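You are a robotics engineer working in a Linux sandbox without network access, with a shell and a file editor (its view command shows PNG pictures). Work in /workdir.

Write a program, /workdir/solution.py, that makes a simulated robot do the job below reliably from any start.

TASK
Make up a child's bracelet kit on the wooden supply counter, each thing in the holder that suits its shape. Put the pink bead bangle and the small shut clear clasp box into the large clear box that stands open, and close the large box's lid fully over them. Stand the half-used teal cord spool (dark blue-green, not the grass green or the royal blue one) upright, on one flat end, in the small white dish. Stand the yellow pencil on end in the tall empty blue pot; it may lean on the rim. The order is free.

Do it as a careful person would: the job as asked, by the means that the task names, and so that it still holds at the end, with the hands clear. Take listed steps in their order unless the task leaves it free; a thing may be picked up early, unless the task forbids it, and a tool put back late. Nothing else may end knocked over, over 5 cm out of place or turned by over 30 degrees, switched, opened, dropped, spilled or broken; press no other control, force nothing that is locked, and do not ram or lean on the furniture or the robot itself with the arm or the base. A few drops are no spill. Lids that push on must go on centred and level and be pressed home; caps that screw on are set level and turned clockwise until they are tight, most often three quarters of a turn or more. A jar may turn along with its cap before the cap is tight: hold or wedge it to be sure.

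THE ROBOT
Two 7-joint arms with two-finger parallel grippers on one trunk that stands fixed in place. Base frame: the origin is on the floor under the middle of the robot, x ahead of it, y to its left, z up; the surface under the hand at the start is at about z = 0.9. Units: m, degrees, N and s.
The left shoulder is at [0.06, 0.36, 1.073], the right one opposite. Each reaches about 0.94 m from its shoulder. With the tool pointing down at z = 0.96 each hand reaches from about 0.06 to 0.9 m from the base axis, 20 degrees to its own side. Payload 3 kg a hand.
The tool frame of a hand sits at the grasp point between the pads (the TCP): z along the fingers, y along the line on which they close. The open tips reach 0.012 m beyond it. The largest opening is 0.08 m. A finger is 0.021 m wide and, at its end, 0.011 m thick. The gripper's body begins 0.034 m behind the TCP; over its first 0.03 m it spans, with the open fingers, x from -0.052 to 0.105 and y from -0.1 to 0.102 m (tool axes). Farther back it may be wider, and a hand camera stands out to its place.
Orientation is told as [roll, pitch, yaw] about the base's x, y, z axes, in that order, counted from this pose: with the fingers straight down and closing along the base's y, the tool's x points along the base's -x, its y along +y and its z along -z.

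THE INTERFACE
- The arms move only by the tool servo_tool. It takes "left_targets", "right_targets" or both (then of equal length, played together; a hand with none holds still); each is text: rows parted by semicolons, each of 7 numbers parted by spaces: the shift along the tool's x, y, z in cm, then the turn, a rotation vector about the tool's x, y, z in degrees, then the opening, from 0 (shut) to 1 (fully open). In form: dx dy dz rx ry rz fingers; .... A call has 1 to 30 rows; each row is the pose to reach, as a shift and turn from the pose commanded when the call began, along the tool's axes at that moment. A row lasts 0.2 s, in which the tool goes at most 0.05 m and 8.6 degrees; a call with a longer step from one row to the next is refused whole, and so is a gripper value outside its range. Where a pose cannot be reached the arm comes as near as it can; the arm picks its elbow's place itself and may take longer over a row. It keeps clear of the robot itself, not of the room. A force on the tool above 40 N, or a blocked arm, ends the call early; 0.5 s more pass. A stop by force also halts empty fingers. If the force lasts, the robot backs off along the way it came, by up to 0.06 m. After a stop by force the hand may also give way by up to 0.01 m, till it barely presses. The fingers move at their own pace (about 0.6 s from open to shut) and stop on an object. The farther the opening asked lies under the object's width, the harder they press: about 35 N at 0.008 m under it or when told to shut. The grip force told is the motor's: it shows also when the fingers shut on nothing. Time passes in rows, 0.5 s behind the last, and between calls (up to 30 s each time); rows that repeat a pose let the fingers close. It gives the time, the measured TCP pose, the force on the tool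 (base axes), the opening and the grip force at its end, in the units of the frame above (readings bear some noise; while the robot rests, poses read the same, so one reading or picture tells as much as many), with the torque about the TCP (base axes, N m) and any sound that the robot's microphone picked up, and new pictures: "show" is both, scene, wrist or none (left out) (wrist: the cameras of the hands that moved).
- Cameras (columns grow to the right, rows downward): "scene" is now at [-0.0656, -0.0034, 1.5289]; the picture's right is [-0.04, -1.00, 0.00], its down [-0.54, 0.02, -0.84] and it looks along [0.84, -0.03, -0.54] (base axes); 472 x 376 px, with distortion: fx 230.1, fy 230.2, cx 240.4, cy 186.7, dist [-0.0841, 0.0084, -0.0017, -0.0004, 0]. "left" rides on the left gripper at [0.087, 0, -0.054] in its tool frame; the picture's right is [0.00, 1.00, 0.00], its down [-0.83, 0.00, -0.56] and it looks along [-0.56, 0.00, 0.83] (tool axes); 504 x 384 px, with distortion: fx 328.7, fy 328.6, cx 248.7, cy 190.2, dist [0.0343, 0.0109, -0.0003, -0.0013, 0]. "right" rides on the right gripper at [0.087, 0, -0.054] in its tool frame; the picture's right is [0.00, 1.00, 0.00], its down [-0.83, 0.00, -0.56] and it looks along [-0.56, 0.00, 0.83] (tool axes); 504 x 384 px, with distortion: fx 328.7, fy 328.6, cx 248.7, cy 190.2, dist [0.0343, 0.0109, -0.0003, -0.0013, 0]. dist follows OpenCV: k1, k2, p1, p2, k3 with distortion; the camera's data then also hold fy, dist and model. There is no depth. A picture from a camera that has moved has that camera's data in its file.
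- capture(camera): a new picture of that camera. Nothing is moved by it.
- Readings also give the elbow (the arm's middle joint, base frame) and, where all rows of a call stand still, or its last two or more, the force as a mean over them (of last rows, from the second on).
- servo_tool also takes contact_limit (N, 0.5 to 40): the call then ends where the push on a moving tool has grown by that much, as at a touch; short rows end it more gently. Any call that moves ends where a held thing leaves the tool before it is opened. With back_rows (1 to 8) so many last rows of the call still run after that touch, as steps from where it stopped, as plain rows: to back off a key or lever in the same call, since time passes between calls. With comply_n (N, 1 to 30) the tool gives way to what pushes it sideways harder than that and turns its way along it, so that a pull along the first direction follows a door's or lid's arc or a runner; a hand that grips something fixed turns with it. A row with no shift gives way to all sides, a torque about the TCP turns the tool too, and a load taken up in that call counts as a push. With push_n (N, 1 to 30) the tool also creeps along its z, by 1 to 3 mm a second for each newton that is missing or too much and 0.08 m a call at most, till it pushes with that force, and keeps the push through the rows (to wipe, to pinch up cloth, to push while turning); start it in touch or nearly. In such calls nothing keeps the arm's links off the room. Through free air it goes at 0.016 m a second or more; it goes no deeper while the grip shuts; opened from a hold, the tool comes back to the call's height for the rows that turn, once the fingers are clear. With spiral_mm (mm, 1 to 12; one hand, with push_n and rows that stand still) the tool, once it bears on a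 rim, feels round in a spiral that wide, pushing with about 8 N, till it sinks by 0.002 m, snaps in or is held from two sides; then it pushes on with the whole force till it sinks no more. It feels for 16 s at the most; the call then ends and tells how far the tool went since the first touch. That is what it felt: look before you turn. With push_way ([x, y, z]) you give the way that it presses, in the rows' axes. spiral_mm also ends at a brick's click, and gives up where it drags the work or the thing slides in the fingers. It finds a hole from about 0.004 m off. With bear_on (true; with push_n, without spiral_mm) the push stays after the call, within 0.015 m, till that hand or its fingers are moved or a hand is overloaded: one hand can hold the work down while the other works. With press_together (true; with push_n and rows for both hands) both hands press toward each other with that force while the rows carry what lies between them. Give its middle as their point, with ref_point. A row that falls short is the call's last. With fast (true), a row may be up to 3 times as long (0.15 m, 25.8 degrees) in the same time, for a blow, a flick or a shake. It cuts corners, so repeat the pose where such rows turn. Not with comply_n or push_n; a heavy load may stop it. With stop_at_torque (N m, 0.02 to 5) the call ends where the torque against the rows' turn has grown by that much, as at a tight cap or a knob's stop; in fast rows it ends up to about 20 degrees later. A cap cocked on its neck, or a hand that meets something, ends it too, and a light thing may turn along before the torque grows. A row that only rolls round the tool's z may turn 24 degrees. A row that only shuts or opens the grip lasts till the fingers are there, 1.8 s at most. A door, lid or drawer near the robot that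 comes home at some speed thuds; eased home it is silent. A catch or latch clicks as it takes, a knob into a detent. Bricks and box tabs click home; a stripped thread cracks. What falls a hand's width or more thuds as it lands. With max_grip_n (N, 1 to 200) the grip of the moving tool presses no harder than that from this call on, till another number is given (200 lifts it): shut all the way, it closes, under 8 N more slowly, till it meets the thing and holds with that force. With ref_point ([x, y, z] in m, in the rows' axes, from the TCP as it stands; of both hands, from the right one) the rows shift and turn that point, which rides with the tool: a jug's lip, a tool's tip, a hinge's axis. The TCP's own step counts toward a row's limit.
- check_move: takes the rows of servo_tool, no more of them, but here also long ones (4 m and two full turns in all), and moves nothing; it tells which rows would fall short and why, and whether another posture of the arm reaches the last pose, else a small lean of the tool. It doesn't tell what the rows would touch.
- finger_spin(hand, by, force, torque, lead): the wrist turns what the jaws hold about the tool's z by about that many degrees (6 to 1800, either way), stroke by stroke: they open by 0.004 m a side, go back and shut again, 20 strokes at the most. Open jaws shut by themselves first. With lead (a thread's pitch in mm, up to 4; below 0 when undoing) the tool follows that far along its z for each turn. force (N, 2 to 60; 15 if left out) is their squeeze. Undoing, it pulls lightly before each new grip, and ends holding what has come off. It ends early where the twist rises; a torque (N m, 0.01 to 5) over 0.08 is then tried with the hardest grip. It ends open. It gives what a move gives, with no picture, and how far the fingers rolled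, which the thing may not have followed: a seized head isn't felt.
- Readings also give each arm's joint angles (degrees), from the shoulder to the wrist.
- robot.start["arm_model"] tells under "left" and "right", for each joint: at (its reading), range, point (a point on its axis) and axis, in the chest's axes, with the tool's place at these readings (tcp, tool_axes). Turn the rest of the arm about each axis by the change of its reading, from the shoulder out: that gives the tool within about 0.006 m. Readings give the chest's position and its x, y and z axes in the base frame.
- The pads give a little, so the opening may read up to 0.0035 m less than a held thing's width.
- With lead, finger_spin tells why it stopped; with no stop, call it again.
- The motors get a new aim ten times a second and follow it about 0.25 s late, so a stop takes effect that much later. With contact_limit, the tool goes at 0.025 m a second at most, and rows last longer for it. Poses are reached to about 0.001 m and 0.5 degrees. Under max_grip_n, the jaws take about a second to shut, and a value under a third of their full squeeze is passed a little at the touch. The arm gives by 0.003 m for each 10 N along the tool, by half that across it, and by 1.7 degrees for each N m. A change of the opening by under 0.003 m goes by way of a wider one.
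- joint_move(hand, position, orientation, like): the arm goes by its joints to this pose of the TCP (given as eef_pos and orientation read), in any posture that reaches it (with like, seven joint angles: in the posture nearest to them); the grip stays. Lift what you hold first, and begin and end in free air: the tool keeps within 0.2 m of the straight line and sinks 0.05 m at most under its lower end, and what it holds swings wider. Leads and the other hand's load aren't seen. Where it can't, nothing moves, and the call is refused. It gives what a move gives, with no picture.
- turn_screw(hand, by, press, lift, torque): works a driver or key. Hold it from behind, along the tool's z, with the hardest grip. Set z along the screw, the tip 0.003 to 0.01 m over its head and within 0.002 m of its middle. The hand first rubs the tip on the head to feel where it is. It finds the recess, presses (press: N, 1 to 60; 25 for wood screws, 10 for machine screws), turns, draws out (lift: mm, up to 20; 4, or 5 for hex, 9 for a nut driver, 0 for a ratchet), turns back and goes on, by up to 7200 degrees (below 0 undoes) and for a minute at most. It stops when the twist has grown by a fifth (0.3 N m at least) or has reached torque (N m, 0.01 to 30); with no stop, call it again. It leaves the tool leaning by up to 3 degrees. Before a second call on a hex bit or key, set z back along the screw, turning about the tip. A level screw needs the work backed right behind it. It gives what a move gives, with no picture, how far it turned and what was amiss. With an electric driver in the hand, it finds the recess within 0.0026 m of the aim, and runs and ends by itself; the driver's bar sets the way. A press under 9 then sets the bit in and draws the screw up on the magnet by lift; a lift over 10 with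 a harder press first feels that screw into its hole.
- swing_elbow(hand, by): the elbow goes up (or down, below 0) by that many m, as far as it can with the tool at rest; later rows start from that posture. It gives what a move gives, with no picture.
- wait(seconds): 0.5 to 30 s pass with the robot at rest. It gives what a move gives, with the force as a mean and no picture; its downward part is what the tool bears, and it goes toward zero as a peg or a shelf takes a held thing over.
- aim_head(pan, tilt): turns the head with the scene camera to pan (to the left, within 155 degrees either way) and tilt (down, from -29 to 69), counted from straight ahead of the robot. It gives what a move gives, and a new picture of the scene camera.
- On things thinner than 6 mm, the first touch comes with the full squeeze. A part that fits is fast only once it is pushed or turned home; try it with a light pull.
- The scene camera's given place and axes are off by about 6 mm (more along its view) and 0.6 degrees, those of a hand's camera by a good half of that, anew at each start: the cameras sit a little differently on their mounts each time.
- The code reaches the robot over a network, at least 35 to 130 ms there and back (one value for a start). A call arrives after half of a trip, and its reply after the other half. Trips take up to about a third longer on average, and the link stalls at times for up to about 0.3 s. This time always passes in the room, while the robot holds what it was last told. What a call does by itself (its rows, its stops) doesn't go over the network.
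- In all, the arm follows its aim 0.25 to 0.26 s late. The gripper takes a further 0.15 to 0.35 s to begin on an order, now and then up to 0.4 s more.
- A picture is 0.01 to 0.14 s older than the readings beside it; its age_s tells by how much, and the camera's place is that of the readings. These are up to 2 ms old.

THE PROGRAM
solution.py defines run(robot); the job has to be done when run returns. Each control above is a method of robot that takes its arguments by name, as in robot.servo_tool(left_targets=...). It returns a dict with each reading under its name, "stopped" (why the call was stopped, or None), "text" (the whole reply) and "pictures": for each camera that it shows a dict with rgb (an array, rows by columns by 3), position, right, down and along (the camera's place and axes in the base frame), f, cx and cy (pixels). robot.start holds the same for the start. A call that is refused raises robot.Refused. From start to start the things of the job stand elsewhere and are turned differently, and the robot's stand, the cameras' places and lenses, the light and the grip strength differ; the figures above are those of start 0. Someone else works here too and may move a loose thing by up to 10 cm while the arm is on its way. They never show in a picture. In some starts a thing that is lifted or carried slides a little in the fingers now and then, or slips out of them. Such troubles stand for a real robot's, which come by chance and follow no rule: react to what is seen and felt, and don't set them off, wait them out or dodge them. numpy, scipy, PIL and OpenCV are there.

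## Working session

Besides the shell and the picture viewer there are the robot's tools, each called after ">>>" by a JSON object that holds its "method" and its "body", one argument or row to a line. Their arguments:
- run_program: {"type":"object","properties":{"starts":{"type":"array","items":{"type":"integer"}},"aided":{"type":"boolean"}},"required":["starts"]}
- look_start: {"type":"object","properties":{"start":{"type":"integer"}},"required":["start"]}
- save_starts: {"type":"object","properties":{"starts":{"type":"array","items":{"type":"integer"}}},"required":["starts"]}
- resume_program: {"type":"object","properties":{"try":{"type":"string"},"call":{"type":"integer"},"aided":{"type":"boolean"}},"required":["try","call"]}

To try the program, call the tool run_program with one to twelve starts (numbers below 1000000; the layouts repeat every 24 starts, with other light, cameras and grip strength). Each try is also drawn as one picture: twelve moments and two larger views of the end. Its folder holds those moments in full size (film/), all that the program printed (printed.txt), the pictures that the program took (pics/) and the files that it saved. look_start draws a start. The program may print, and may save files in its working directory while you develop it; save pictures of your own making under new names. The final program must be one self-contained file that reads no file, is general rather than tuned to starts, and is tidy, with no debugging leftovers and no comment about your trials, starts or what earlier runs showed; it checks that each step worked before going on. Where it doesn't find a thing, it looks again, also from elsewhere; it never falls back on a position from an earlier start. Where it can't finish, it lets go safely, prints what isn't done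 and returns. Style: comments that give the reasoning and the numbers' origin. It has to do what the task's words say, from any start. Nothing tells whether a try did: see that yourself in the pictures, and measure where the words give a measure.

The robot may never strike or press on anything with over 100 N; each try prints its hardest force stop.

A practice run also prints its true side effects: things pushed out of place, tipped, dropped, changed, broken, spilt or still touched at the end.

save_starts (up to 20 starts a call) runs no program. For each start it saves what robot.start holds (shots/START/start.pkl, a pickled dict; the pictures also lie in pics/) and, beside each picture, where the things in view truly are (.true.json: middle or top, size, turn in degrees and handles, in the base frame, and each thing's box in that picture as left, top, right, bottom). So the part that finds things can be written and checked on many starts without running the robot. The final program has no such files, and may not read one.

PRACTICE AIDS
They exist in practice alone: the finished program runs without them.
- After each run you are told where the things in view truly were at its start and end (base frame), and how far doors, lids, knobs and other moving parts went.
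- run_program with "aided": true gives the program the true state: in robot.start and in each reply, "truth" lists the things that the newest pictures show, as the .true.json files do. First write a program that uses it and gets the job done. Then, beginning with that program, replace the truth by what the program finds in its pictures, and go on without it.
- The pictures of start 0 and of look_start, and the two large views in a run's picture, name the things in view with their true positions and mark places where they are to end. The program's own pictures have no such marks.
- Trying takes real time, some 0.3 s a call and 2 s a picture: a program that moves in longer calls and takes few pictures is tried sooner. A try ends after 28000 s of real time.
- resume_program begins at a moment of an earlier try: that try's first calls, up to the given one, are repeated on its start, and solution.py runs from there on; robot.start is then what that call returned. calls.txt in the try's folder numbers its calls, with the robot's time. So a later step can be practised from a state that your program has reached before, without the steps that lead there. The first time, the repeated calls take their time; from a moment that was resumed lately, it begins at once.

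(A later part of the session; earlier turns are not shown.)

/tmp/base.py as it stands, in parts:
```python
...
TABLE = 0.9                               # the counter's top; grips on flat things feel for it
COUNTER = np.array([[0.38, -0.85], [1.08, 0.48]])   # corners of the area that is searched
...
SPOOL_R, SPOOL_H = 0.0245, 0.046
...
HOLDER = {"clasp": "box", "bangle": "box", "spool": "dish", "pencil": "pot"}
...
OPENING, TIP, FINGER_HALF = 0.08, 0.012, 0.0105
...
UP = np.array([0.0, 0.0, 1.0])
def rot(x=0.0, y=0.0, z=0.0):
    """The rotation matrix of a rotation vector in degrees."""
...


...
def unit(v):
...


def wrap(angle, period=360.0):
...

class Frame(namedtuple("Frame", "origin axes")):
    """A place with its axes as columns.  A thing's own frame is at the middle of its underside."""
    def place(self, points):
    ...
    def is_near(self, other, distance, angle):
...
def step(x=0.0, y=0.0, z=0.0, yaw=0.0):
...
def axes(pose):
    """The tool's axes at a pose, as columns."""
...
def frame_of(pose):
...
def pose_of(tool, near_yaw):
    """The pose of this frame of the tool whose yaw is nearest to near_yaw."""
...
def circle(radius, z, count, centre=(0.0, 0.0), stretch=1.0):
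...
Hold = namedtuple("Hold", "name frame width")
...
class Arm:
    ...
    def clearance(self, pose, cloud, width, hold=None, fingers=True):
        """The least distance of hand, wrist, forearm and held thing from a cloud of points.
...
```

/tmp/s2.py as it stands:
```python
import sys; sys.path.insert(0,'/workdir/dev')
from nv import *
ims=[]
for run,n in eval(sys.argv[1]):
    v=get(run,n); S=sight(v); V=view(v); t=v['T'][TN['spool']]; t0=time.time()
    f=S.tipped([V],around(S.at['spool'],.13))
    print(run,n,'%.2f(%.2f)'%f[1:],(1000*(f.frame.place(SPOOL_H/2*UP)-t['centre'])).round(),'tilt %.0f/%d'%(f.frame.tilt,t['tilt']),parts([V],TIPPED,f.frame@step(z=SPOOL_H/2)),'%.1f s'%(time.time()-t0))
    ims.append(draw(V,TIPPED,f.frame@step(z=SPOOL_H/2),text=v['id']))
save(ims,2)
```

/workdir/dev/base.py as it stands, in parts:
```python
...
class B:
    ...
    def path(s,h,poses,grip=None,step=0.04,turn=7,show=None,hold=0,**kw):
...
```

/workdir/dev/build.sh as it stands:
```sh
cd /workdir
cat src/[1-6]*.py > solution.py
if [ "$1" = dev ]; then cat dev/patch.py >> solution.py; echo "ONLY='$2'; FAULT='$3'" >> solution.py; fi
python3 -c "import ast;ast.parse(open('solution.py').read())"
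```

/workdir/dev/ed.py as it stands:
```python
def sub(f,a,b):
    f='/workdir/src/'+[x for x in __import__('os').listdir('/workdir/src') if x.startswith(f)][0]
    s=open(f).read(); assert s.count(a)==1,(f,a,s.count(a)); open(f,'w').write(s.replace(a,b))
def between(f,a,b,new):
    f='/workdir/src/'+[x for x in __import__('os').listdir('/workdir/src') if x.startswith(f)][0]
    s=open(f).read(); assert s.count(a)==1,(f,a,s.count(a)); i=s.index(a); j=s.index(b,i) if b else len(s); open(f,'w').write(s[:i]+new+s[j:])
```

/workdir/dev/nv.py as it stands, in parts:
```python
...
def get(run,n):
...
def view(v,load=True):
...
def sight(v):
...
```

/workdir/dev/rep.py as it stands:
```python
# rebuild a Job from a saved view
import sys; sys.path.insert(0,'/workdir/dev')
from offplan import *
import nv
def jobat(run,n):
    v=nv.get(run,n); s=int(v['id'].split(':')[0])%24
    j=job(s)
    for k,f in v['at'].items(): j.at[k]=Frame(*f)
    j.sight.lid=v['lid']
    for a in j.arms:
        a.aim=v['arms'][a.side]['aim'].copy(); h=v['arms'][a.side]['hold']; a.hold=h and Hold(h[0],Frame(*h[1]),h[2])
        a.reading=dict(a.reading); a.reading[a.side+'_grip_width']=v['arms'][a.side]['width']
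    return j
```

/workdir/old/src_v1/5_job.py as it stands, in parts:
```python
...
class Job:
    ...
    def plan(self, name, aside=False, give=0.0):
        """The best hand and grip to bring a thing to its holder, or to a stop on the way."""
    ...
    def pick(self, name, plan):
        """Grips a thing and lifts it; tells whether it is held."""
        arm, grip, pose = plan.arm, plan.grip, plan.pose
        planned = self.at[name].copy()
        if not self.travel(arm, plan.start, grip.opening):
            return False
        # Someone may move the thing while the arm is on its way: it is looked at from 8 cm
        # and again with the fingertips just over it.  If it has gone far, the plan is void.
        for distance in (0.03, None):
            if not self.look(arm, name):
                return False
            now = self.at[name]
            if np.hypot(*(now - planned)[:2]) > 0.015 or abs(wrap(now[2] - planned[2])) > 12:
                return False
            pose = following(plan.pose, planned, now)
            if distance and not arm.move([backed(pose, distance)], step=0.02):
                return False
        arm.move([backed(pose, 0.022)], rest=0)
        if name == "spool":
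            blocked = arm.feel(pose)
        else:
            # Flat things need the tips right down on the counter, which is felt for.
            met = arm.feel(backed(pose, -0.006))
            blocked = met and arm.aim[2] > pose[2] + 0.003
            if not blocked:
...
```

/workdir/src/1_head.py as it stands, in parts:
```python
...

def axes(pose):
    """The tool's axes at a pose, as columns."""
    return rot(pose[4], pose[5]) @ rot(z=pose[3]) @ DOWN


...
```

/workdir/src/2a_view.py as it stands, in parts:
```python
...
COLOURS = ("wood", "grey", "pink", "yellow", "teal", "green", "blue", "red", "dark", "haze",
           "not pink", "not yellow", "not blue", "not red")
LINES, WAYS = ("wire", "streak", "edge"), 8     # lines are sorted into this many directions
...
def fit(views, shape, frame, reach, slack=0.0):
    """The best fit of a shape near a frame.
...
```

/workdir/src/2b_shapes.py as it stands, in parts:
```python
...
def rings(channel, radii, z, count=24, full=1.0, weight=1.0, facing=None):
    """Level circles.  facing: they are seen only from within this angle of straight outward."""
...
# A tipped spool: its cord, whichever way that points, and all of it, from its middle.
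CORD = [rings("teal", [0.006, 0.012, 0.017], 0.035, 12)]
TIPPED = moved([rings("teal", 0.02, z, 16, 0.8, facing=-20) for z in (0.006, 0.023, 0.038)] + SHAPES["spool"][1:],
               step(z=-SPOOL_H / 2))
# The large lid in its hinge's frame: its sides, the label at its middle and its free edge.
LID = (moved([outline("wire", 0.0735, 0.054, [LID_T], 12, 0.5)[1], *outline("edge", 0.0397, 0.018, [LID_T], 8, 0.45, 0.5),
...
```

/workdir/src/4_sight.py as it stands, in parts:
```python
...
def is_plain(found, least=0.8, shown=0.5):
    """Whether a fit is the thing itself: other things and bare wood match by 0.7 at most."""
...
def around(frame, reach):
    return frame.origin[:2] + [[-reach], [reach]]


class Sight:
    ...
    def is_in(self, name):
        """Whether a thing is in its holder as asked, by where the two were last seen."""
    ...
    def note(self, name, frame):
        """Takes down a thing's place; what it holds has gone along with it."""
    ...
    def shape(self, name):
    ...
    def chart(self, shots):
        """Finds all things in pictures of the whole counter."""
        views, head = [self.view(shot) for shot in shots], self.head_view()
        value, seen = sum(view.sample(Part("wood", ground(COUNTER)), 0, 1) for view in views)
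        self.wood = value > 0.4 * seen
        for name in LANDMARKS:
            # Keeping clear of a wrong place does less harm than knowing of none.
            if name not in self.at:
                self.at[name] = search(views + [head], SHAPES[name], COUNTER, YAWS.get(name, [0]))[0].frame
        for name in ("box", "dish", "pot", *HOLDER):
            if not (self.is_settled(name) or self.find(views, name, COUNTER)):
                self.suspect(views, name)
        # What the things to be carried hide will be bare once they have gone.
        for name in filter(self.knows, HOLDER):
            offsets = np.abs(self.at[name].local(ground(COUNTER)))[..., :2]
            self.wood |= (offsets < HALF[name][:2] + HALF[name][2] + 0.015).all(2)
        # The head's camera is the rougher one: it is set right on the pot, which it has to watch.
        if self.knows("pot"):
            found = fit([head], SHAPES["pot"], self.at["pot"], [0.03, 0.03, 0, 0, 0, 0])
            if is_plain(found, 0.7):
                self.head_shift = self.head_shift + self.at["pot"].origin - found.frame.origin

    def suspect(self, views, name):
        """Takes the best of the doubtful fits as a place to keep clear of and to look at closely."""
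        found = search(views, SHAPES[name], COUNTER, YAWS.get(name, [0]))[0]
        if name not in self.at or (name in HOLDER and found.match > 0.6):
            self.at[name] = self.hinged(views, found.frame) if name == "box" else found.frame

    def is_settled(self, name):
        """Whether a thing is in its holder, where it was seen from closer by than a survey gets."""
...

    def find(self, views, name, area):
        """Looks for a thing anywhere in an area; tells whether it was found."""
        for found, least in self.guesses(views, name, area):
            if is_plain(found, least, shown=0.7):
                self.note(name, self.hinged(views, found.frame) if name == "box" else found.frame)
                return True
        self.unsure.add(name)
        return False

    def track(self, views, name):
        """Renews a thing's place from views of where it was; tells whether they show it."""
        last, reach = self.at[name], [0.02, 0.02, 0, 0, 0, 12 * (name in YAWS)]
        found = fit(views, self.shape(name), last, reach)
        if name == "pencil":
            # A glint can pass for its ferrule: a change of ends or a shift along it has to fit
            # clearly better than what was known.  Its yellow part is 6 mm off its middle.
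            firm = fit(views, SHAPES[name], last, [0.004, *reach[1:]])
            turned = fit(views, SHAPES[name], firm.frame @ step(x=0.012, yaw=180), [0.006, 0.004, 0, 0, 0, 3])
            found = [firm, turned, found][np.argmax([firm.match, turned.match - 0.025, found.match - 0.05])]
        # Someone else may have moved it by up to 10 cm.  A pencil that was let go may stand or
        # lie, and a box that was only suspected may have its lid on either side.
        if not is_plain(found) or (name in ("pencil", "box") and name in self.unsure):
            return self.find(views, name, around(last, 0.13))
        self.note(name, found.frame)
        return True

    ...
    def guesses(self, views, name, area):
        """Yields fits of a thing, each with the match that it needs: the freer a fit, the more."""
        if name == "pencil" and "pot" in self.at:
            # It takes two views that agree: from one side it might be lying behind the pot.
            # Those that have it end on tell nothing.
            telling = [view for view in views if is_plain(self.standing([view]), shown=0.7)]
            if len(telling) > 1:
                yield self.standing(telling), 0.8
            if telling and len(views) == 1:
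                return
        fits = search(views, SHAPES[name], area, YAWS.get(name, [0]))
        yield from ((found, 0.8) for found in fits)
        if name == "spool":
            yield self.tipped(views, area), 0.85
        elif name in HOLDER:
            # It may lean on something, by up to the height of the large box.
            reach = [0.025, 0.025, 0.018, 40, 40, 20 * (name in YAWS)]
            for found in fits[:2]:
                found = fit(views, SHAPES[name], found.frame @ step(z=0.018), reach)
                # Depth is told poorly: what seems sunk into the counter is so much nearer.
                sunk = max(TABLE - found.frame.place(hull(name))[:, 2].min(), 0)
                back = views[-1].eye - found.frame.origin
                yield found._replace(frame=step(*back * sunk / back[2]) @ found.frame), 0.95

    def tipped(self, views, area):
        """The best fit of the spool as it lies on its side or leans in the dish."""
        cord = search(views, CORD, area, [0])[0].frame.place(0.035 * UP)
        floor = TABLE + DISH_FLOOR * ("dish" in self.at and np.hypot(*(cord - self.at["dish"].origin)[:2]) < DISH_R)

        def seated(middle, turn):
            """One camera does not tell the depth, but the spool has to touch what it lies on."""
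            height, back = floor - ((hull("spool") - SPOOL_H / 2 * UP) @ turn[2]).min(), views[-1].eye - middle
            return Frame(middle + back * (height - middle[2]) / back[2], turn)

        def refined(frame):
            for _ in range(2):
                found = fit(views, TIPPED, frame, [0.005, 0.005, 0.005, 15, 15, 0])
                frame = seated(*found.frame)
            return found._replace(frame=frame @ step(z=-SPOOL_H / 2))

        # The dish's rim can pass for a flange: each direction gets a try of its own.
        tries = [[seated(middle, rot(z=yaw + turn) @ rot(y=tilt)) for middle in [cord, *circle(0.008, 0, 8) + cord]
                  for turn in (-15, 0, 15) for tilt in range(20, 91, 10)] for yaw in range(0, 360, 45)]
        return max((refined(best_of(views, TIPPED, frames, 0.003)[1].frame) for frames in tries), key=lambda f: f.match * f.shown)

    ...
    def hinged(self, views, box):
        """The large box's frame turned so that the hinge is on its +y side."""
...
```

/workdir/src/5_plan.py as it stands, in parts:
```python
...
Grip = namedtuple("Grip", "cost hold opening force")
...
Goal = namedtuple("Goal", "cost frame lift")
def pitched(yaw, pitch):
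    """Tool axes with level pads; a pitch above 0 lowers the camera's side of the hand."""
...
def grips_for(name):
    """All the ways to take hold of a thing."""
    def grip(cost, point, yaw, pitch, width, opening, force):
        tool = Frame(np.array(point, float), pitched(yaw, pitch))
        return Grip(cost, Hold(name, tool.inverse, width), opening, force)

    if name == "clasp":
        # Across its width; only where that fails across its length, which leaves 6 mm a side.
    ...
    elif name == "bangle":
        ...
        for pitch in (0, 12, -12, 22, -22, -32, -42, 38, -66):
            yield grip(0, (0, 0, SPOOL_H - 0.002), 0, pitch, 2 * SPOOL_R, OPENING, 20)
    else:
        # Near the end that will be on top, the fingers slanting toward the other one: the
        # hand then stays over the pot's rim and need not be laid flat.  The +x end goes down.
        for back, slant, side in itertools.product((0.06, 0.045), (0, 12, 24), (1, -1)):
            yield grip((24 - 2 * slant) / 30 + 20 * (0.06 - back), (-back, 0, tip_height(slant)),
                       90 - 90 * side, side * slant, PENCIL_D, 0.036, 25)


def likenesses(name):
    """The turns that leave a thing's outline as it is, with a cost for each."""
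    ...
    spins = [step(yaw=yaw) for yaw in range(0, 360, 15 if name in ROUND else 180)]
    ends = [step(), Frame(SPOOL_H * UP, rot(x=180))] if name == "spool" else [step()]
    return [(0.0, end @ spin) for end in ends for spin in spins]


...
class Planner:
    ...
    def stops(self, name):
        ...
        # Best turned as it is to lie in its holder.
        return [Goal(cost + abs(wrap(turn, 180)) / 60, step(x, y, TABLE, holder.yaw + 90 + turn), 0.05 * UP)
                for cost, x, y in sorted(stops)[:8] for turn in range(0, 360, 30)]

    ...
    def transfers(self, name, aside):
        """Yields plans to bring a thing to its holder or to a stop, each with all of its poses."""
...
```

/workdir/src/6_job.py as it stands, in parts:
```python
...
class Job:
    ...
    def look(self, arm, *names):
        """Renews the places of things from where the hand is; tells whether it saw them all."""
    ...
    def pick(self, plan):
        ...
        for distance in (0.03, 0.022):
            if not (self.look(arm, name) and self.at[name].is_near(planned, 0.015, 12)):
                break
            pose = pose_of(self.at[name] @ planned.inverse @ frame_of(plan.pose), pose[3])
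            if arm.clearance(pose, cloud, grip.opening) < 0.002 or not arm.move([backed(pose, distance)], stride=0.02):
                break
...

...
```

View /workdir/dev/g.png

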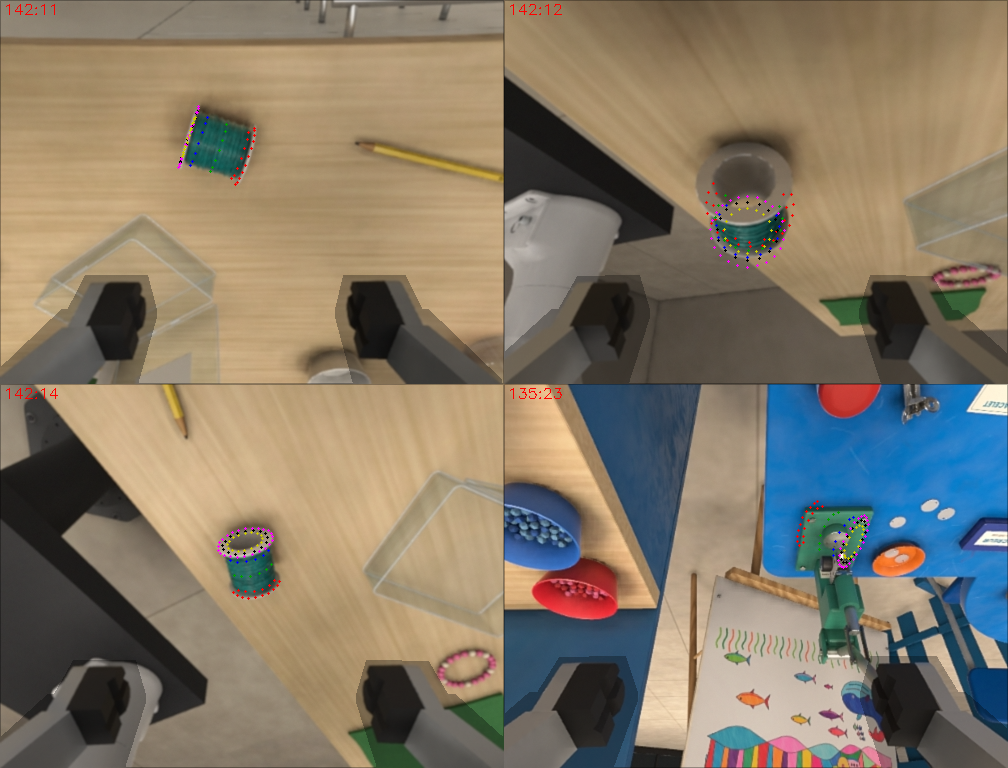

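```bash
cd /workdir; python3 - <<'E'
import sys; sys.path.insert(0,'dev')
from ed import *
sub('2a','''"not pink", "not yellow", "not blue", "not red")''','''"not pink", "not yellow", "not teal", "not blue", "not red")''')
sub('2b','''CORD = [rings("teal", [0.006, 0.012, 0.017], 0.035, 12)]''','''CORD = [rings("teal", [0.006, 0.012, 0.017], 0.035, 12), rings("not teal", 0.04, 0.035, weight=3)]''')
sub('4','''    return frame.origin[:2] + [[-reach], [reach]]''','''    return np.clip(frame.origin[:2], *COUNTER + [[reach], [-reach]]) + [[-reach], [reach]]''')
sub('4','''            if not (self.is_settled(name) or self.find(views, name, COUNTER)):
                self.suspect(views, name)
''','''            # What is in its holder was seen there from closer by than a survey gets.
            if not (name in HOLDER and self.is_in(name)):
                self.find(views, name, COUNTER)
''')
between('4','    def suspect(self','    def track(','''    def find(self, views, name, area):
        """Looks for a thing anywhere in an area; tells whether it was found.

        Failing that on the whole counter, the best of the doubtful fits is taken down as a place
        to keep clear of and to look at closely.
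        """
        doubtful = []
        for found, least in self.guesses(views, name, area):
            if is_plain(found, least, shown=0.7):
                self.note(name, self.hinged(views, found.frame) if name == "box" else found.frame)
                return True
            doubtful.append((found.match * found.shown - least, found.frame))
        self.unsure.add(name)
        if area is COUNTER:
            lack, frame = max(doubtful, key=lambda pair: pair[0])
            if name not in self.at or (name in HOLDER and lack > -0.2):
                self.at[name] = self.hinged(views, frame) if name == "box" else frame
        return False

''')
sub('4','''yield self.tipped(views, area), 0.85''','''yield self.tipped(views, area), 0.93''')
sub('4','''        tries = [[seated(middle, rot(z=yaw + turn) @ rot(y=tilt)) for middle in [cord, *circle(0.008, 0, 8) + cord]
''','''        middles = [cord, *circle(0.008, 0, 6) + cord, *circle(0.016, 0, 10) + cord]
        tries = [[seated(middle, rot(z=yaw + turn) @ rot(y=tilt)) for middle in middles
''')
sub('4','''        # The dish's rim can pass for a flange: each direction gets a try of its own.
''','''        # A flange hides some of the cord, and the dish's rim can pass for one: so each direction
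        # gets a try of its own, from all round the cord that shows.
''')
sub('4','''        found = fit(views, self.shape(name), last, reach)
''','''        if name == "spool" and last.axes[:, 2] @ unit(views[-1].eye - last.origin) < 0:
            last = last @ OTHER_END       # its shape shows the end that faces the camera
        found = fit(views, self.shape(name), last, reach)
''')
sub('5','''[step(), Frame(SPOOL_H * UP, rot(x=180))] if''','''[step(), OTHER_END] if''')
sub('2b','''# The large lid in its''','''OTHER_END = Frame(SPOOL_H * UP, rot(x=180))
# The large lid in its''')
between('6','''            if not (self.look(arm, name) and self.at[name].is_near(planned''','''            if arm.clearance(pose, cloud''','''            if not self.look(arm, name):
                break
            same = [self.at[name] @ turn for _, turn in likenesses(name)]
            seen = max(same, key=lambda frame: np.trace(frame.axes.T @ planned.axes))
            if not seen.is_near(planned, 0.015, 12):
                break
            pose = pose_of(seen @ planned.inverse @ frame_of(plan.pose), pose[3])
''')
E
OMP_NUM_THREADS=1 python3 /tmp/s2.py "[('030_start142',11),('030_start142',12),('030_start142',13),('030_start135',23),('030_start135',26),('028_start134',11),('029_start135',11)]"
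cat > /tmp/s4.py <<'E'
import sys; sys.path.insert(0,'/workdir/dev')
from nv import *
vs=[get('030_start135',n) for n in range(15,22)]; print([v['side'] for v in vs]); S=sight(vs[-1]); Vs=[view(v) for v in vs]
t=time.time(); print(S.find(Vs,'spool',COUNTER),S.at['spool'].place(SPOOL_H/2*UP),S.at['spool'].tilt,time.time()-t, S.tipped(Vs,COUNTER)[1:])
for n in (12,13):
    v=get('030_start142',n); S=sight(v); print(S.track([view(v)],'spool'),S.at['spool'].place(SPOOL_H/2*UP),S.at['spool'].tilt)
E
OMP_NUM_THREADS=1 python3 /tmp/s4.py
```

```text
030_start142 11 1.06(0.94) [ 0. -0.  1.] tilt 87/90 [0.741 0.754 0.813 0.815 0.535 0.854 0.565] 3.2 s
030_start142 12 0.68(0.96) [-2. -1.  3.] tilt 82/90 [0.416 0.574 0.333 0.712 0.284 0.322 0.216] 2.7 s
030_start142 13 0.68(0.96) [-2. -3.  3.] tilt 80/90 [0.474 0.567 0.173 0.696 0.241 0.269 0.261] 2.7 s
030_start135 23 1.05(0.48) [-12. 487.   7.] tilt 66/90 [  nan   nan   nan 0.671 0.923 0.877   nan] 1.5 s
030_start135 26 1.00(0.40) [206. 407.   4.] tilt 75/90 [ nan  nan  nan  nan 0.32  nan  nan] 2.7 s
028_start134 11 1.04(0.94) [-2.  2.  1.] tilt 51/52 [0.96  1.    0.946 0.977 0.711 0.457 0.527] 2.9 s
029_start135 11 1.06(0.94) [-4.  2.  2.] tilt 84/90 [0.639 0.857 0.826 1.    0.536 0.588 0.557] 2.8 s
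['right', 'right', 'right', 'right', 'left', 'left', 'left']
False [ 0.811 -0.217  0.927] 84.36041343047923 10.393208265304565 (np.float32(0.9036255), np.float32(1.0001649))
True [ 0.484 -0.131  0.926] 89.94600068253166
True [ 0.484 -0.131  0.925] 89.94600068253166
```

```bash
cd /workdir; sh dev/build.sh dev spool spool:side
```

```text
(no output)
```

>>> {"method": "run_program", "body": {
  "starts": [135,142],
  "aided": true
}}

```text
start 135: the program ran to its end; ended at 132 s after 61 calls; force stops 0; side effects: none; picture: runs/031_start135/film.png
truly, at the start (base frame, m): bead bangle middle [0.512, -0.414, 0.904], turned 53.0 degrees; card box middle [0.648, -0.232, 0.918], turned -131.0 degrees; clasp box middle [0.802, -0.538, 0.904], turned 29.0 degrees; card box lid middle [0.7, -0.277, 0.991], turned to 100.1 degrees (shut 0.0, open 170.0); half-used cord spool middle [0.622, -0.013, 0.923], turned 6.0 degrees; sorting dish middle [0.896, -0.007, 0.916], turned -101.0 degrees; pencil middle [0.533, 0.013, 0.904], turned 102.0 degrees; spare tool pot middle [0.723, 0.239, 0.955], turned -176.0 degrees; bead jar lid middle [0.85, 0.16, 0.994], turned -90.0 degrees; bead jar middle [0.85, 0.16, 0.949], turned -90.0 degrees; bead tub middle [0.875, 0.275, 0.92], turned -90.0 degrees; spray bottle trigger middle [0.864, -0.354, 1.125], turned to -0.0 degrees (shut 0.0, open 20.0)
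truly, at the end (base frame, m): bead bangle middle [0.512, -0.414, 0.904], turned 53.0 degrees; card box middle [0.648, -0.232, 0.918], turned -131.0 degrees; clasp box middle [0.802, -0.538, 0.904], turned 29.0 degrees; card box lid middle [0.7, -0.277, 0.991], turned to 100.1 degrees (shut 0.0, open 170.0); half-used cord spool middle [0.896, -0.006, 0.927], turned 105.0 degrees; sorting dish middle [0.896, -0.007, 0.916], turned -101.0 degrees; pencil middle [0.533, 0.013, 0.904], turned 102.0 degrees; spare tool pot middle [0.723, 0.239, 0.955], turned -176.0 degrees
truly, parts that move: card box lid turns from 0 (shut) to 170 (open) degrees: 100.1 at the start, 100.1 to 100.1 on the way, 100.1 at the end; spray bottle trigger turns from 0 (shut) to 20 (open) degrees: -0 at the start, -0 to -0 on the way, -0 at the end; clasp box lid turns from 0 (shut) to 170 (open) degrees: -0 at the start, -0 to -0 on the way, -0 at the end; top supply unit drawer slides from 0 (shut) to 475 (open) mm: 0 at the start, 0 to 0 on the way, 0 at the end; second supply unit drawer slides from 0 (shut) to 475 (open) mm: 0 at the start, 0 to 0 on the way, 0 at the end
The spool slipped out of the fingers.
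The kit is made up.

start 142: the program ran to its end; ended at 118 s after 62 calls; force stops 0; side effects: spool half tipped; picture: runs/031_start142/film.png
truly, at the start (base frame, m): bead bangle middle [0.63, -0.411, 0.904], turned 66.0 degrees; card box middle [0.659, -0.238, 0.918], turned -53.0 degrees; clasp box middle [0.76, -0.53, 0.904], turned -79.0 degrees; card box lid middle [0.714, -0.197, 0.991], turned to 100.1 degrees (shut 0.0, open 170.0); half-used cord spool middle [0.52, -0.096, 0.923], turned 106.0 degrees; sorting dish middle [0.84, 0.009, 0.916], turned 80.0 degrees; pencil middle [0.518, 0.066, 0.904], turned -105.0 degrees; spare tool pot middle [0.562, 0.281, 0.955], turned -96.0 degrees; spray bottle trigger middle [0.814, -0.304, 1.125], turned to -0.0 degrees (shut 0.0, open 20.0); spray bottle middle [0.82, -0.34, 1.035], turned -80.0 degrees; bead jar lid middle [0.8, 0.21, 0.994], turned -90.0 degrees
truly, at the end (base frame, m): bead bangle middle [0.63, -0.411, 0.904], turned 66.0 degrees; card box middle [0.659, -0.238, 0.918], turned -53.0 degrees; clasp box middle [0.76, -0.53, 0.904], turned -79.0 degrees; card box lid middle [0.714, -0.197, 0.991], turned to 100.1 degrees (shut 0.0, open 170.0); half-used cord spool middle [0.842, 0.008, 0.927], turned -104.0 degrees; sorting dish middle [0.84, 0.009, 0.916], turned 80.0 degrees; pencil middle [0.518, 0.066, 0.904], turned -105.0 degrees; spare tool pot middle [0.562, 0.281, 0.955], turned -96.0 degrees; microfibre cloth middle [0.557, -0.582, 0.903]
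truly, parts that move: card box lid turns from 0 (shut) to 170 (open) degrees: 100.1 at the start, 100.1 to 100.1 on the way, 100.1 at the end; spray bottle trigger turns from 0 (shut) to 20 (open) degrees: -0 at the start, -0 to -0 on the way, -0 at the end; clasp box lid turns from 0 (shut) to 170 (open) degrees: -0 at the start, -0 to -0 on the way, -0 at the end; top supply unit drawer slides from 0 (shut) to 475 (open) mm: 0 at the start, 0 to 0 on the way, 0 at the end; second supply unit drawer slides from 0 (shut) to 475 (open) mm: 0 at the start, 0 to 0 on the way, 0 at the end
The spool slipped out of the fingers.
The kit is made up.
```

```bash
cd /workdir; for s in 135 142; do echo == $s; sed -n '/FAULT/,$p' runs/031_start$s/log.txt | grep -v "track -> v[0-9]* spool \(True \|False \) [eL]\|dish True\|seek\|find -> v.. [bcpd]" | cut -c1-150 | head -40; done; sh dev/build.sh dev spool spool:dish
```

```text
== 135
 32  71   FAULT spool side
 36  80   still_holds -> SLIP at [  0.596  -0.023   1.037 160.098  27.929 -62.509] 
 39  89     find -> v11 spool True 0.29(0.82) 1.12(0.82) err -0 1 °0 tilt 0/0 
 40  89   choose -> spool right  [  0.62   -0.037   0.944 135.    -29.698 -29.698] 
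 42  94   track -> v12 spool True 1.06(0.55) err -1 0 °0 tilt 0/0 
 44  95   track -> v13 spool True 1.06(0.55) err -0 -1 °0 tilt 0/0 
 46 100    feel -> False left 0.5 mm 
 48 105   take -> True w 0.0485 
 51 109   read_hold -> v14 1.01(0.54) slide [0. 0. 0.] turn [0. 0. 0.] err 0 0 °0 tilt 0/0 
 53 111   land [  0.895  -0.007   0.948 192.      8.732 -41.082] 
 55 118    feel -> True left 4.8 mm 
 59 124    track -> v15 spool True 1.00(0.55) err -1 -0 °0 tilt 0/0 
 59 124   land -> True 
 61 132  END cpu 30
== 142
 32  67   FAULT spool side
 36  74   still_holds -> SLIP at [  0.504  -0.075   1.04    3.186 -51.556 -28.821] 
 41  79     find -> v11 spool True 0.12(0.89) 1.15(0.92) err -1 1 °0 tilt 0/180 
 42  79   choose -> spool left  [  0.518  -0.185   0.944  -0.      0.    -22.   ] 
 44  82   track -> v12 spool True 1.13(0.94) err -1 0 °0 tilt 0/180 
 46  84   track -> v13 spool True 1.06(0.94) err -2 1 °0 tilt 0/180 
 48  88    feel -> False left 0.2 mm 
 50  93   take -> True w 0.0478 
 53  98   read_hold -> v14 1.12(0.94) slide [0. 0. 0.] turn [0. 0. 0.] err -1 1 °0 tilt 0/180 
 55 100   land [  0.84    0.008   0.948 -24.     -8.948 -20.098] 
 57 107    feel -> True left 4.3 mm 
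 61 112    track -> v15 spool True 1.07(0.92) err -1 -0 °0 tilt 0/180 
 61 112   land -> True 
 62 118  END cpu 26
```

>>> {"method": "run_program", "body": {
  "starts": [134,144,145,146],
  "aided": true
}}

```text
start 134: the program ran to its end; ended at 93 s after 41 calls; force stops 0; side effects: spool half tipped; picture: runs/032_start134/film.png
truly, at the start (base frame, m): bead bangle middle [0.693, -0.423, 0.904], turned 10.0 degrees; card box middle [0.627, -0.069, 0.918], turned -178.0 degrees; clasp box middle [0.602, -0.33, 0.904], turned -97.0 degrees; card box lid middle [0.63, -0.137, 0.991], turned to 100.1 degrees (shut 0.0, open 170.0); half-used cord spool middle [0.714, 0.15, 0.923], turned -32.0 degrees; sorting dish middle [0.807, 0.028, 0.916], turned -1.0 degrees; pencil middle [0.524, 0.171, 0.904], turned -78.0 degrees; spare tool pot middle [0.733, 0.335, 0.955], turned 18.0 degrees; spray bottle trigger middle [0.864, -0.304, 1.125], turned to -0.0 degrees (shut 0.0, open 20.0); clasp box lid middle [0.602, -0.33, 0.912], turned to -0.0 degrees (shut 0.0, open 170.0); lobster clasp middle [0.588, -0.352, 0.903], turned -89.0 degrees; lobster clasp middle [0.599, -0.353, 0.903], turned 75.0 degrees; lobster clasp middle [0.61, -0.355, 0.903], turned -112.0 degrees; spray bottle middle [0.87, -0.34, 1.035], turned -80.0 degrees; microfibre cloth middle [0.607, -0.582, 0.903]
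truly, at the end (base frame, m): bead bangle middle [0.693, -0.423, 0.904], turned 10.0 degrees; card box middle [0.627, -0.069, 0.918], turned -178.0 degrees; clasp box middle [0.602, -0.33, 0.904], turned -97.0 degrees; card box lid middle [0.63, -0.137, 0.991], turned to 100.1 degrees (shut 0.0, open 170.0); half-used cord spool middle [0.81, 0.031, 0.929], turned -45.0 degrees; sorting dish middle [0.808, 0.029, 0.916], turned 0.0 degrees; pencil middle [0.524, 0.171, 0.904], turned -78.0 degrees; spare tool pot middle [0.733, 0.335, 0.955], turned 18.0 degrees; clasp box lid middle [0.602, -0.33, 0.912], turned to -0.0 degrees (shut 0.0, open 170.0)
truly, parts that move: card box lid turns from 0 (shut) to 170 (open) degrees: 100.1 at the start, 100.1 to 100.1 on the way, 100.1 at the end; spray bottle trigger turns from 0 (shut) to 20 (open) degrees: -0 at the start, -0 to -0 on the way, -0 at the end; clasp box lid turns from 0 (shut) to 170 (open) degrees: -0 at the start, -0 to -0 on the way, -0 at the end; top supply unit drawer slides from 0 (shut) to 475 (open) mm: 0 at the start, 0 to 0 on the way, 0 at the end; second supply unit drawer slides from 0 (shut) to 475 (open) mm: 0 at the start, 0 to 0 on the way, 0 at the end
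The spool slipped out of the fingers.
Not done: the spool does not stand in the dish.

start 144: the program ran to its end; ended at 97 s after 41 calls; force stops 0; side effects: spool half tipped; picture: runs/032_start144/film.png
truly, at the start (base frame, m): bead bangle middle [0.449, -0.299, 0.904], turned 1.0 degrees; card box middle [0.612, -0.178, 0.918], turned -170.0 degrees; clasp box middle [0.49, -0.419, 0.904], turned -37.0 degrees; card box lid middle [0.623, -0.245, 0.991], turned to 100.1 degrees (shut 0.0, open 170.0); half-used cord spool middle [0.613, 0.183, 0.923], turned 7.0 degrees; sorting dish middle [0.768, -0.035, 0.916], turned -143.0 degrees; pencil middle [0.507, 0.142, 0.904], turned 77.0 degrees; spare tool pot middle [0.61, 0.291, 0.955], turned -81.0 degrees; spray bottle trigger middle [0.814, -0.304, 1.125], turned to -0.0 degrees (shut 0.0, open 20.0); bead jar lid middle [0.8, 0.21, 0.994], turned -90.0 degrees; spray bottle middle [0.82, -0.34, 1.035], turned -80.0 degrees; clasp box lid middle [0.49, -0.419, 0.912], turned to -0.0 degrees (shut 0.0, open 170.0); bead jar middle [0.8, 0.21, 0.949], turned -90.0 degrees
truly, at the end (base frame, m): bead bangle middle [0.449, -0.299, 0.904], turned 1.0 degrees; card box middle [0.612, -0.178, 0.918], turned -170.0 degrees; clasp box middle [0.49, -0.419, 0.904], turned -37.0 degrees; card box lid middle [0.623, -0.245, 0.991], turned to 100.1 degrees (shut 0.0, open 170.0); half-used cord spool middle [0.768, -0.038, 0.928], turned 36.0 degrees; sorting dish middle [0.767, -0.036, 0.916], turned -142.0 degrees; pencil middle [0.507, 0.142, 0.904], turned 77.0 degrees; spare tool pot middle [0.61, 0.291, 0.955], turned -81.0 degrees; clasp box lid middle [0.49, -0.419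, 0.912], turned to -0.0 degrees (shut 0.0, open 170.0); lobster clasp middle [0.503, -0.443, 0.903], turned -28.0 degrees; microfibre cloth middle [0.557, -0.582, 0.903]
truly, parts that move: card box lid turns from 0 (shut) to 170 (open) degrees: 100.1 at the start, 100.1 to 100.1 on the way, 100.1 at the end; spray bottle trigger turns from 0 (shut) to 20 (open) degrees: -0 at the start, -0 to -0 on the way, -0 at the end; clasp box lid turns from 0 (shut) to 170 (open) degrees: -0 at the start, -0 to -0 on the way, -0 at the end; top supply unit drawer slides from 0 (shut) to 475 (open) mm: 0 at the start, 0 to 0 on the way, 0 at the end; second supply unit drawer slides from 0 (shut) to 475 (open) mm: 0 at the start, 0 to 0 on the way, 0 at the end
The spool slipped out of the fingers.
Not done: the spool does not stand in the dish.

start 145: the program ran to its end; ended at 96 s after 41 calls; force stops 0; side effects: spool half tipped; picture: runs/032_start145/film.png
truly, at the start (base frame, m): bead bangle middle [0.605, -0.344, 0.904], turned -52.0 degrees; card box middle [0.854, -0.135, 0.918], turned 95.0 degrees; clasp box middle [0.578, -0.201, 0.904], turned 149.0 degrees; card box lid middle [0.786, -0.141, 0.991], turned to 100.1 degrees (shut 0.0, open 170.0); half-used cord spool middle [0.567, -0.052, 0.923], turned -147.0 degrees; sorting dish middle [0.727, -0.117, 0.916], turned -3.0 degrees; pencil middle [0.496, 0.208, 0.904], turned 73.0 degrees; spare tool pot middle [0.689, 0.266, 0.955], turned -5.0 degrees; clasp box lid middle [0.578, -0.201, 0.912], turned to -0.0 degrees (shut 0.0, open 170.0); spray bottle trigger middle [0.864, -0.304, 1.125], turned to -0.0 degrees (shut 0.0, open 20.0); lobster clasp middle [0.552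, -0.199, 0.903], turned 134.0 degrees; lobster clasp middle [0.558, -0.189, 0.903], turned -40.0 degrees; lobster clasp middle [0.563, -0.18, 0.903], turned 158.0 degrees; spray bottle middle [0.87, -0.34, 1.035], turned -80.0 degrees; bead jar lid middle [0.85, 0.21, 0.994], turned -90.0 degrees; microfibre cloth middle [0.607, -0.582, 0.903]
truly, at the end (base frame, m): bead bangle middle [0.605, -0.344, 0.904], turned -52.0 degrees; card box middle [0.854, -0.135, 0.918], turned 95.0 degrees; clasp box middle [0.578, -0.201, 0.904], turned 149.0 degrees; card box lid middle [0.786, -0.141, 0.991], turned to 100.1 degrees (shut 0.0, open 170.0); half-used cord spool middle [0.732, -0.114, 0.929], turned 127.0 degrees; sorting dish middle [0.729, -0.116, 0.916], turned -2.0 degrees; pencil middle [0.496, 0.208, 0.904], turned 73.0 degrees; spare tool pot middle [0.689, 0.266, 0.955], turned -5.0 degrees
truly, parts that move: card box lid turns from 0 (shut) to 170 (open) degrees: 100.1 at the start, 100.1 to 100.1 on the way, 100.1 at the end; clasp box lid turns from 0 (shut) to 170 (open) degrees: -0 at the start, -0 to -0 on the way, -0 at the end; spray bottle trigger turns from 0 (shut) to 20 (open) degrees: -0 at the start, -0 to -0 on the way, -0 at the end; top supply unit drawer slides from 0 (shut) to 475 (open) mm: 0 at the start, 0 to 0 on the way, 0 at the end; second supply unit drawer slides from 0 (shut) to 475 (open) mm: 0 at the start, 0 to 0 on the way, 0 at the end
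The spool slipped out of the fingers.
Not done: the spool does not stand in the dish.

start 146: the program ran to its end; ended at 87 s after 41 calls; force stops 0; side effects: none; picture: runs/032_start146/film.png
truly, at the start (base frame, m): bead bangle middle [0.717, -0.194, 0.904], turned -27.0 degrees; card box middle [0.538, -0.014, 0.918], turned 25.0 degrees; clasp box middle [0.648, -0.389, 0.904], turned 61.0 degrees; card box lid middle [0.509, 0.048, 0.991], turned to 100.1 degrees (shut 0.0, open 170.0); half-used cord spool middle [0.684, 0.063, 0.923], turned -96.0 degrees; sorting dish middle [0.791, -0.07, 0.916], turned 114.0 degrees; pencil middle [0.467, 0.198, 0.904], turned 75.0 degrees; spare tool pot middle [0.668, 0.25, 0.955], turned 114.0 degrees; spray bottle trigger middle [0.814, -0.354, 1.125], turned to -0.0 degrees (shut 0.0, open 20.0); bead jar lid middle [0.8, 0.16, 0.994], turned -90.0 degrees; spray bottle middle [0.82, -0.39, 1.035], turned -80.0 degrees; lobster clasp middle [0.65, -0.363, 0.903], turned 47.0 degrees; clasp box lid middle [0.648, -0.39, 0.912], turned to -0.0 degrees (shut 0.0, open 170.0); lobster clasp middle [0.659, -0.369, 0.903], turned -127.0 degrees; lobster clasp middle [0.669, -0.373, 0.903], turned 69.0 degrees
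truly, at the end (base frame, m): bead bangle middle [0.717, -0.194, 0.904], turned -27.0 degrees; card box middle [0.538, -0.014, 0.918], turned 25.0 degrees; clasp box middle [0.648, -0.389, 0.904], turned 61.0 degrees; card box lid middle [0.509, 0.048, 0.991], turned to 100.1 degrees (shut 0.0, open 170.0); half-used cord spool middle [0.794, -0.071, 0.927], turned -104.0 degrees; sorting dish middle [0.792, -0.07, 0.916], turned 115.0 degrees; pencil middle [0.467, 0.198, 0.904], turned 75.0 degrees; spare tool pot middle [0.668, 0.25, 0.955], turned 114.0 degrees
truly, parts that move: card box lid turns from 0 (shut) to 170 (open) degrees: 100.1 at the start, 100.1 to 100.1 on the way, 100.1 at the end; spray bottle trigger turns from 0 (shut) to 20 (open) degrees: -0 at the start, -0 to -0 on the way, -0 at the end; clasp box lid turns from 0 (shut) to 170 (open) degrees: -0 at the start, -0 to -0 on the way, -0 at the end; top supply unit drawer slides from 0 (shut) to 475 (open) mm: 0 at the start, 0 to 0 on the way, 0 at the end; second supply unit drawer slides from 0 (shut) to 475 (open) mm: 0 at the start, 0 to 0 on the way, 0 at the end
The spool slipped out of the fingers.
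The kit is made up.
```

```bash
cd /workdir; for s in 134 144 145 146; do echo == $s; sed -n '/FAULT/,$p' runs/032_start$s/log.txt | grep -v "track -> v[0-9]* spool \(True \|False \) [eL]\|dish True\|seek\|find -> v.. [bcpd]" | cut -c1-150 | head -22; done
```

```text
== 134
 31  71   FAULT spool dish
 35  80   still_holds -> SLIP at [  0.785   0.019   1.011 -23.893  -4.812 -11.099] 
 40  83     find -> v11 spool True 0.52(0.92) 0.79(0.92) 1.01(0.93) !! err -8 9 °0 tilt 86/90 
 40  83    track -> v11 spool True  !! err -8 9 °0 tilt 86/90 
 40  83   choose -> spool NOPLAN 
 40  83  bring -> !! spool NOT DONE cpu 7
 40  83   choose -> spool NOPLAN 
 40  83  bring -> !! spool NOT DONE 
 41  92  END cpu 34
== 144
 31  74   FAULT spool dish
 35  83   still_holds -> SLIP at [ 0.757 -0.03   1.01  84.034 21.879 -2.212] 
 40  87     find -> v11 spool True 0.75(0.92) 0.75(0.92) 1.02(0.95) err 2 0 °0 tilt 87/90 
 40  87   choose -> spool NOPLAN 
 40  87  bring -> !! spool NOT DONE cpu 8
 40  87   choose -> spool NOPLAN 
 40  87  bring -> !! spool NOT DONE 
 41  97  END cpu 34
== 145
 31  73   FAULT spool dish
 35  82   still_holds -> SLIP at [  0.697  -0.129   1.01    0.18    0.079 -22.194] 
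 40  86     find -> v11 spool True 0.28(0.92) 0.74(0.92) 1.03(0.94) err 1 -0 °0 tilt 87/90 
 40  86   choose -> spool NOPLAN 
 40  86  bring -> !! spool NOT DONE cpu 8
 40  86   choose -> spool NOPLAN 
 40  86  bring -> !! spool NOT DONE 
 41  96  END cpu 35
== 146
 31  70   FAULT spool dish
 35  79   still_holds -> SLIP at [  0.798  -0.074   1.011  12.097   2.537 -11.837] 
 40  82    track -> v11 spool True 1.11(0.92) err 1 1 °0 tilt 0/0 
 41  87  END cpu 27
```

```bash
cd /workdir; python3 - <<'E'
import sys; sys.path.insert(0,'dev')
from ed import *
sub('5','''            yield grip(0, (0, 0, SPOOL_H - 0.002), 0, pitch, 2 * SPOOL_R, OPENING, 20)
''','''            yield grip(0, (0, 0, SPOOL_H - 0.002), 0, pitch, 2 * SPOOL_R, OPENING, 20)
        # One that lies in the dish can only be lifted out by its ends, over the rim.
        for pitch in (0, 15, -15):
            tool = ON_ITS_SIDE.inverse @ Frame((2 * SPOOL_R - 0.002) * UP, pitched(90, pitch))
            yield Grip(3, Hold(name, tool.inverse, SPOOL_H), OPENING, 20)
''')
sub('5','''        return [Goal(cost + abs(wrap(turn, 180)) / 60, step(x, y, TABLE, holder.yaw + 90 + turn), 0.05 * UP)
                for cost, x, y in sorted(stops)[:8] for turn in range(0, 360, 30)]''','''        postures = [(0, step())] + [(6, ON_ITS_SIDE)] * (name == "spool")
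        return [Goal(cost + more + abs(wrap(turn, 180)) / 60, step(x, y, TABLE, holder.yaw + 90 + turn) @ posture, 0.05 * UP)
                for cost, x, y in sorted(stops)[:8] for turn in range(0, 360, 30) for more, posture in postures]''')
sub('2b','''OTHER_END = Frame(SPOOL_H * UP, rot(x=180))
''','')
sub('1','''def axes(pose):''','''# The spool turned over, and laid down.
OTHER_END = Frame(SPOOL_H * UP, rot(x=180))
ON_ITS_SIDE = Frame(np.array([SPOOL_H / 2, 0, SPOOL_R]), rot(y=-90))


def axes(pose):''')
E
cat > /tmp/s1.py <<'E'
import sys; sys.path.insert(0,'/workdir/dev')
from rep import *
for run in ('032_start134','032_start144','032_start145'):
    J=jobat(run,11); v=nv.get(run,11); V=nv.view(v)
    S=nv.sight(v); S.find([V],'spool',around(J.at['spool'],.13)); J.at['spool']=Frame(*S.at['spool'])
    print(J.at['spool'].place(SPOOL_H/2*UP),v['T']['half-used cord spool'],J.at['dish'].origin,v['T']['sorting dish']['centre'])
    for aside in (False,True):
        t=time.time(); p=next(J.planner.transfers('spool',aside),None); print(aside,p and (p[0].pose,p[0].grip.hold.width,p[1][-1]),time.time()-t)
E
OMP_NUM_THREADS=1 python3 /tmp/s1.py; OMP_NUM_THREADS=1 python3 /tmp/s2.py "[('032_start134',11),('032_start144',11)]"
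```

```text
[0.802 0.04  0.93 ] {'name': 'half-used cord spool', 'centre': [0.81, 0.031, 0.929], 'size': [0.049, 0.049, 0.046], 'yaw': -45.0, 'tilt': 90, 'foot_top_z': [0.895, 0.962]} [0.801 0.029 0.9  ] [0.808, 0.029, 0.916]
False None 0.679424524307251
True (array([ 0.801,  0.041,  0.953, 51.156, -2.945, -3.381]), 0.046, array([ 0.66 ,  0.16 ,  0.947, -0.   ,  0.   ,  0.   ])) 1.6862659454345703
[ 0.77  -0.038  0.93 ] {'name': 'half-used cord spool', 'centre': [0.768, -0.038, 0.928], 'size': [0.049, 0.049, 0.046], 'yaw': 36.0, 'tilt': 90, 'foot_top_z': [0.899, 0.958]} [ 0.767 -0.038  0.9  ] [0.767, -0.036, 0.916]
False None 0.5783300399780273
True (array([ 0.766, -0.042,  0.951, 38.444,  1.962,  1.777]), 0.046, array([ 0.62 ,  0.04 ,  0.947, -0.   ,  0.   , 15.   ])) 1.3894128799438477
[ 0.733 -0.114  0.93 ] {'name': 'half-used cord spool', 'centre': [0.732, -0.114, 0.929], 'size': [0.049, 0.049, 0.046], 'yaw': 127.0, 'tilt': 90, 'foot_top_z': [0.895, 0.963]} [ 0.726 -0.119  0.9  ] [0.729, -0.116, 0.916]
False None 0.5568137168884277
True None 0.9674413204193115
032_start134 11 1.01(0.93) [-8.  9.  1.] tilt 86/90 [1.    1.    0.865 0.866 0.501 0.429 0.604] 4.4 s
032_start144 11 1.02(0.95) [2. 0. 2.] tilt 87/90 [0.75  0.833 0.735 1.    0.585 0.67  0.571] 4.0 s
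```

View /workdir/dev/g.png

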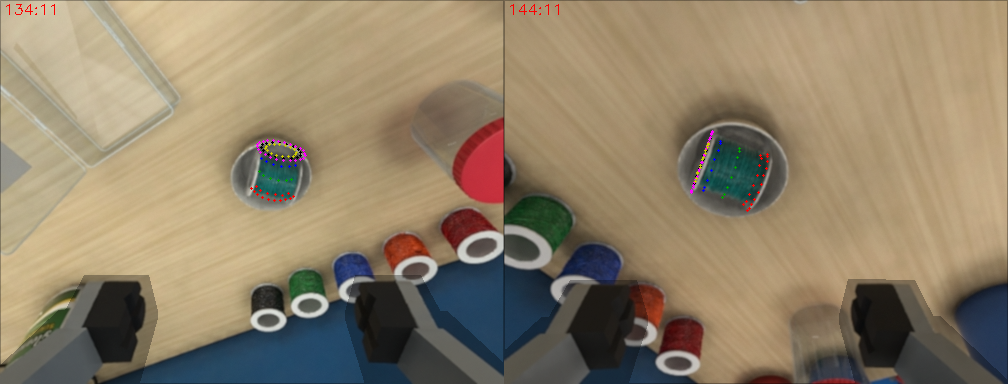

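```bash
cd /workdir; sh dev/build.sh dev spool spool:dish
```

```text
(no output)
```

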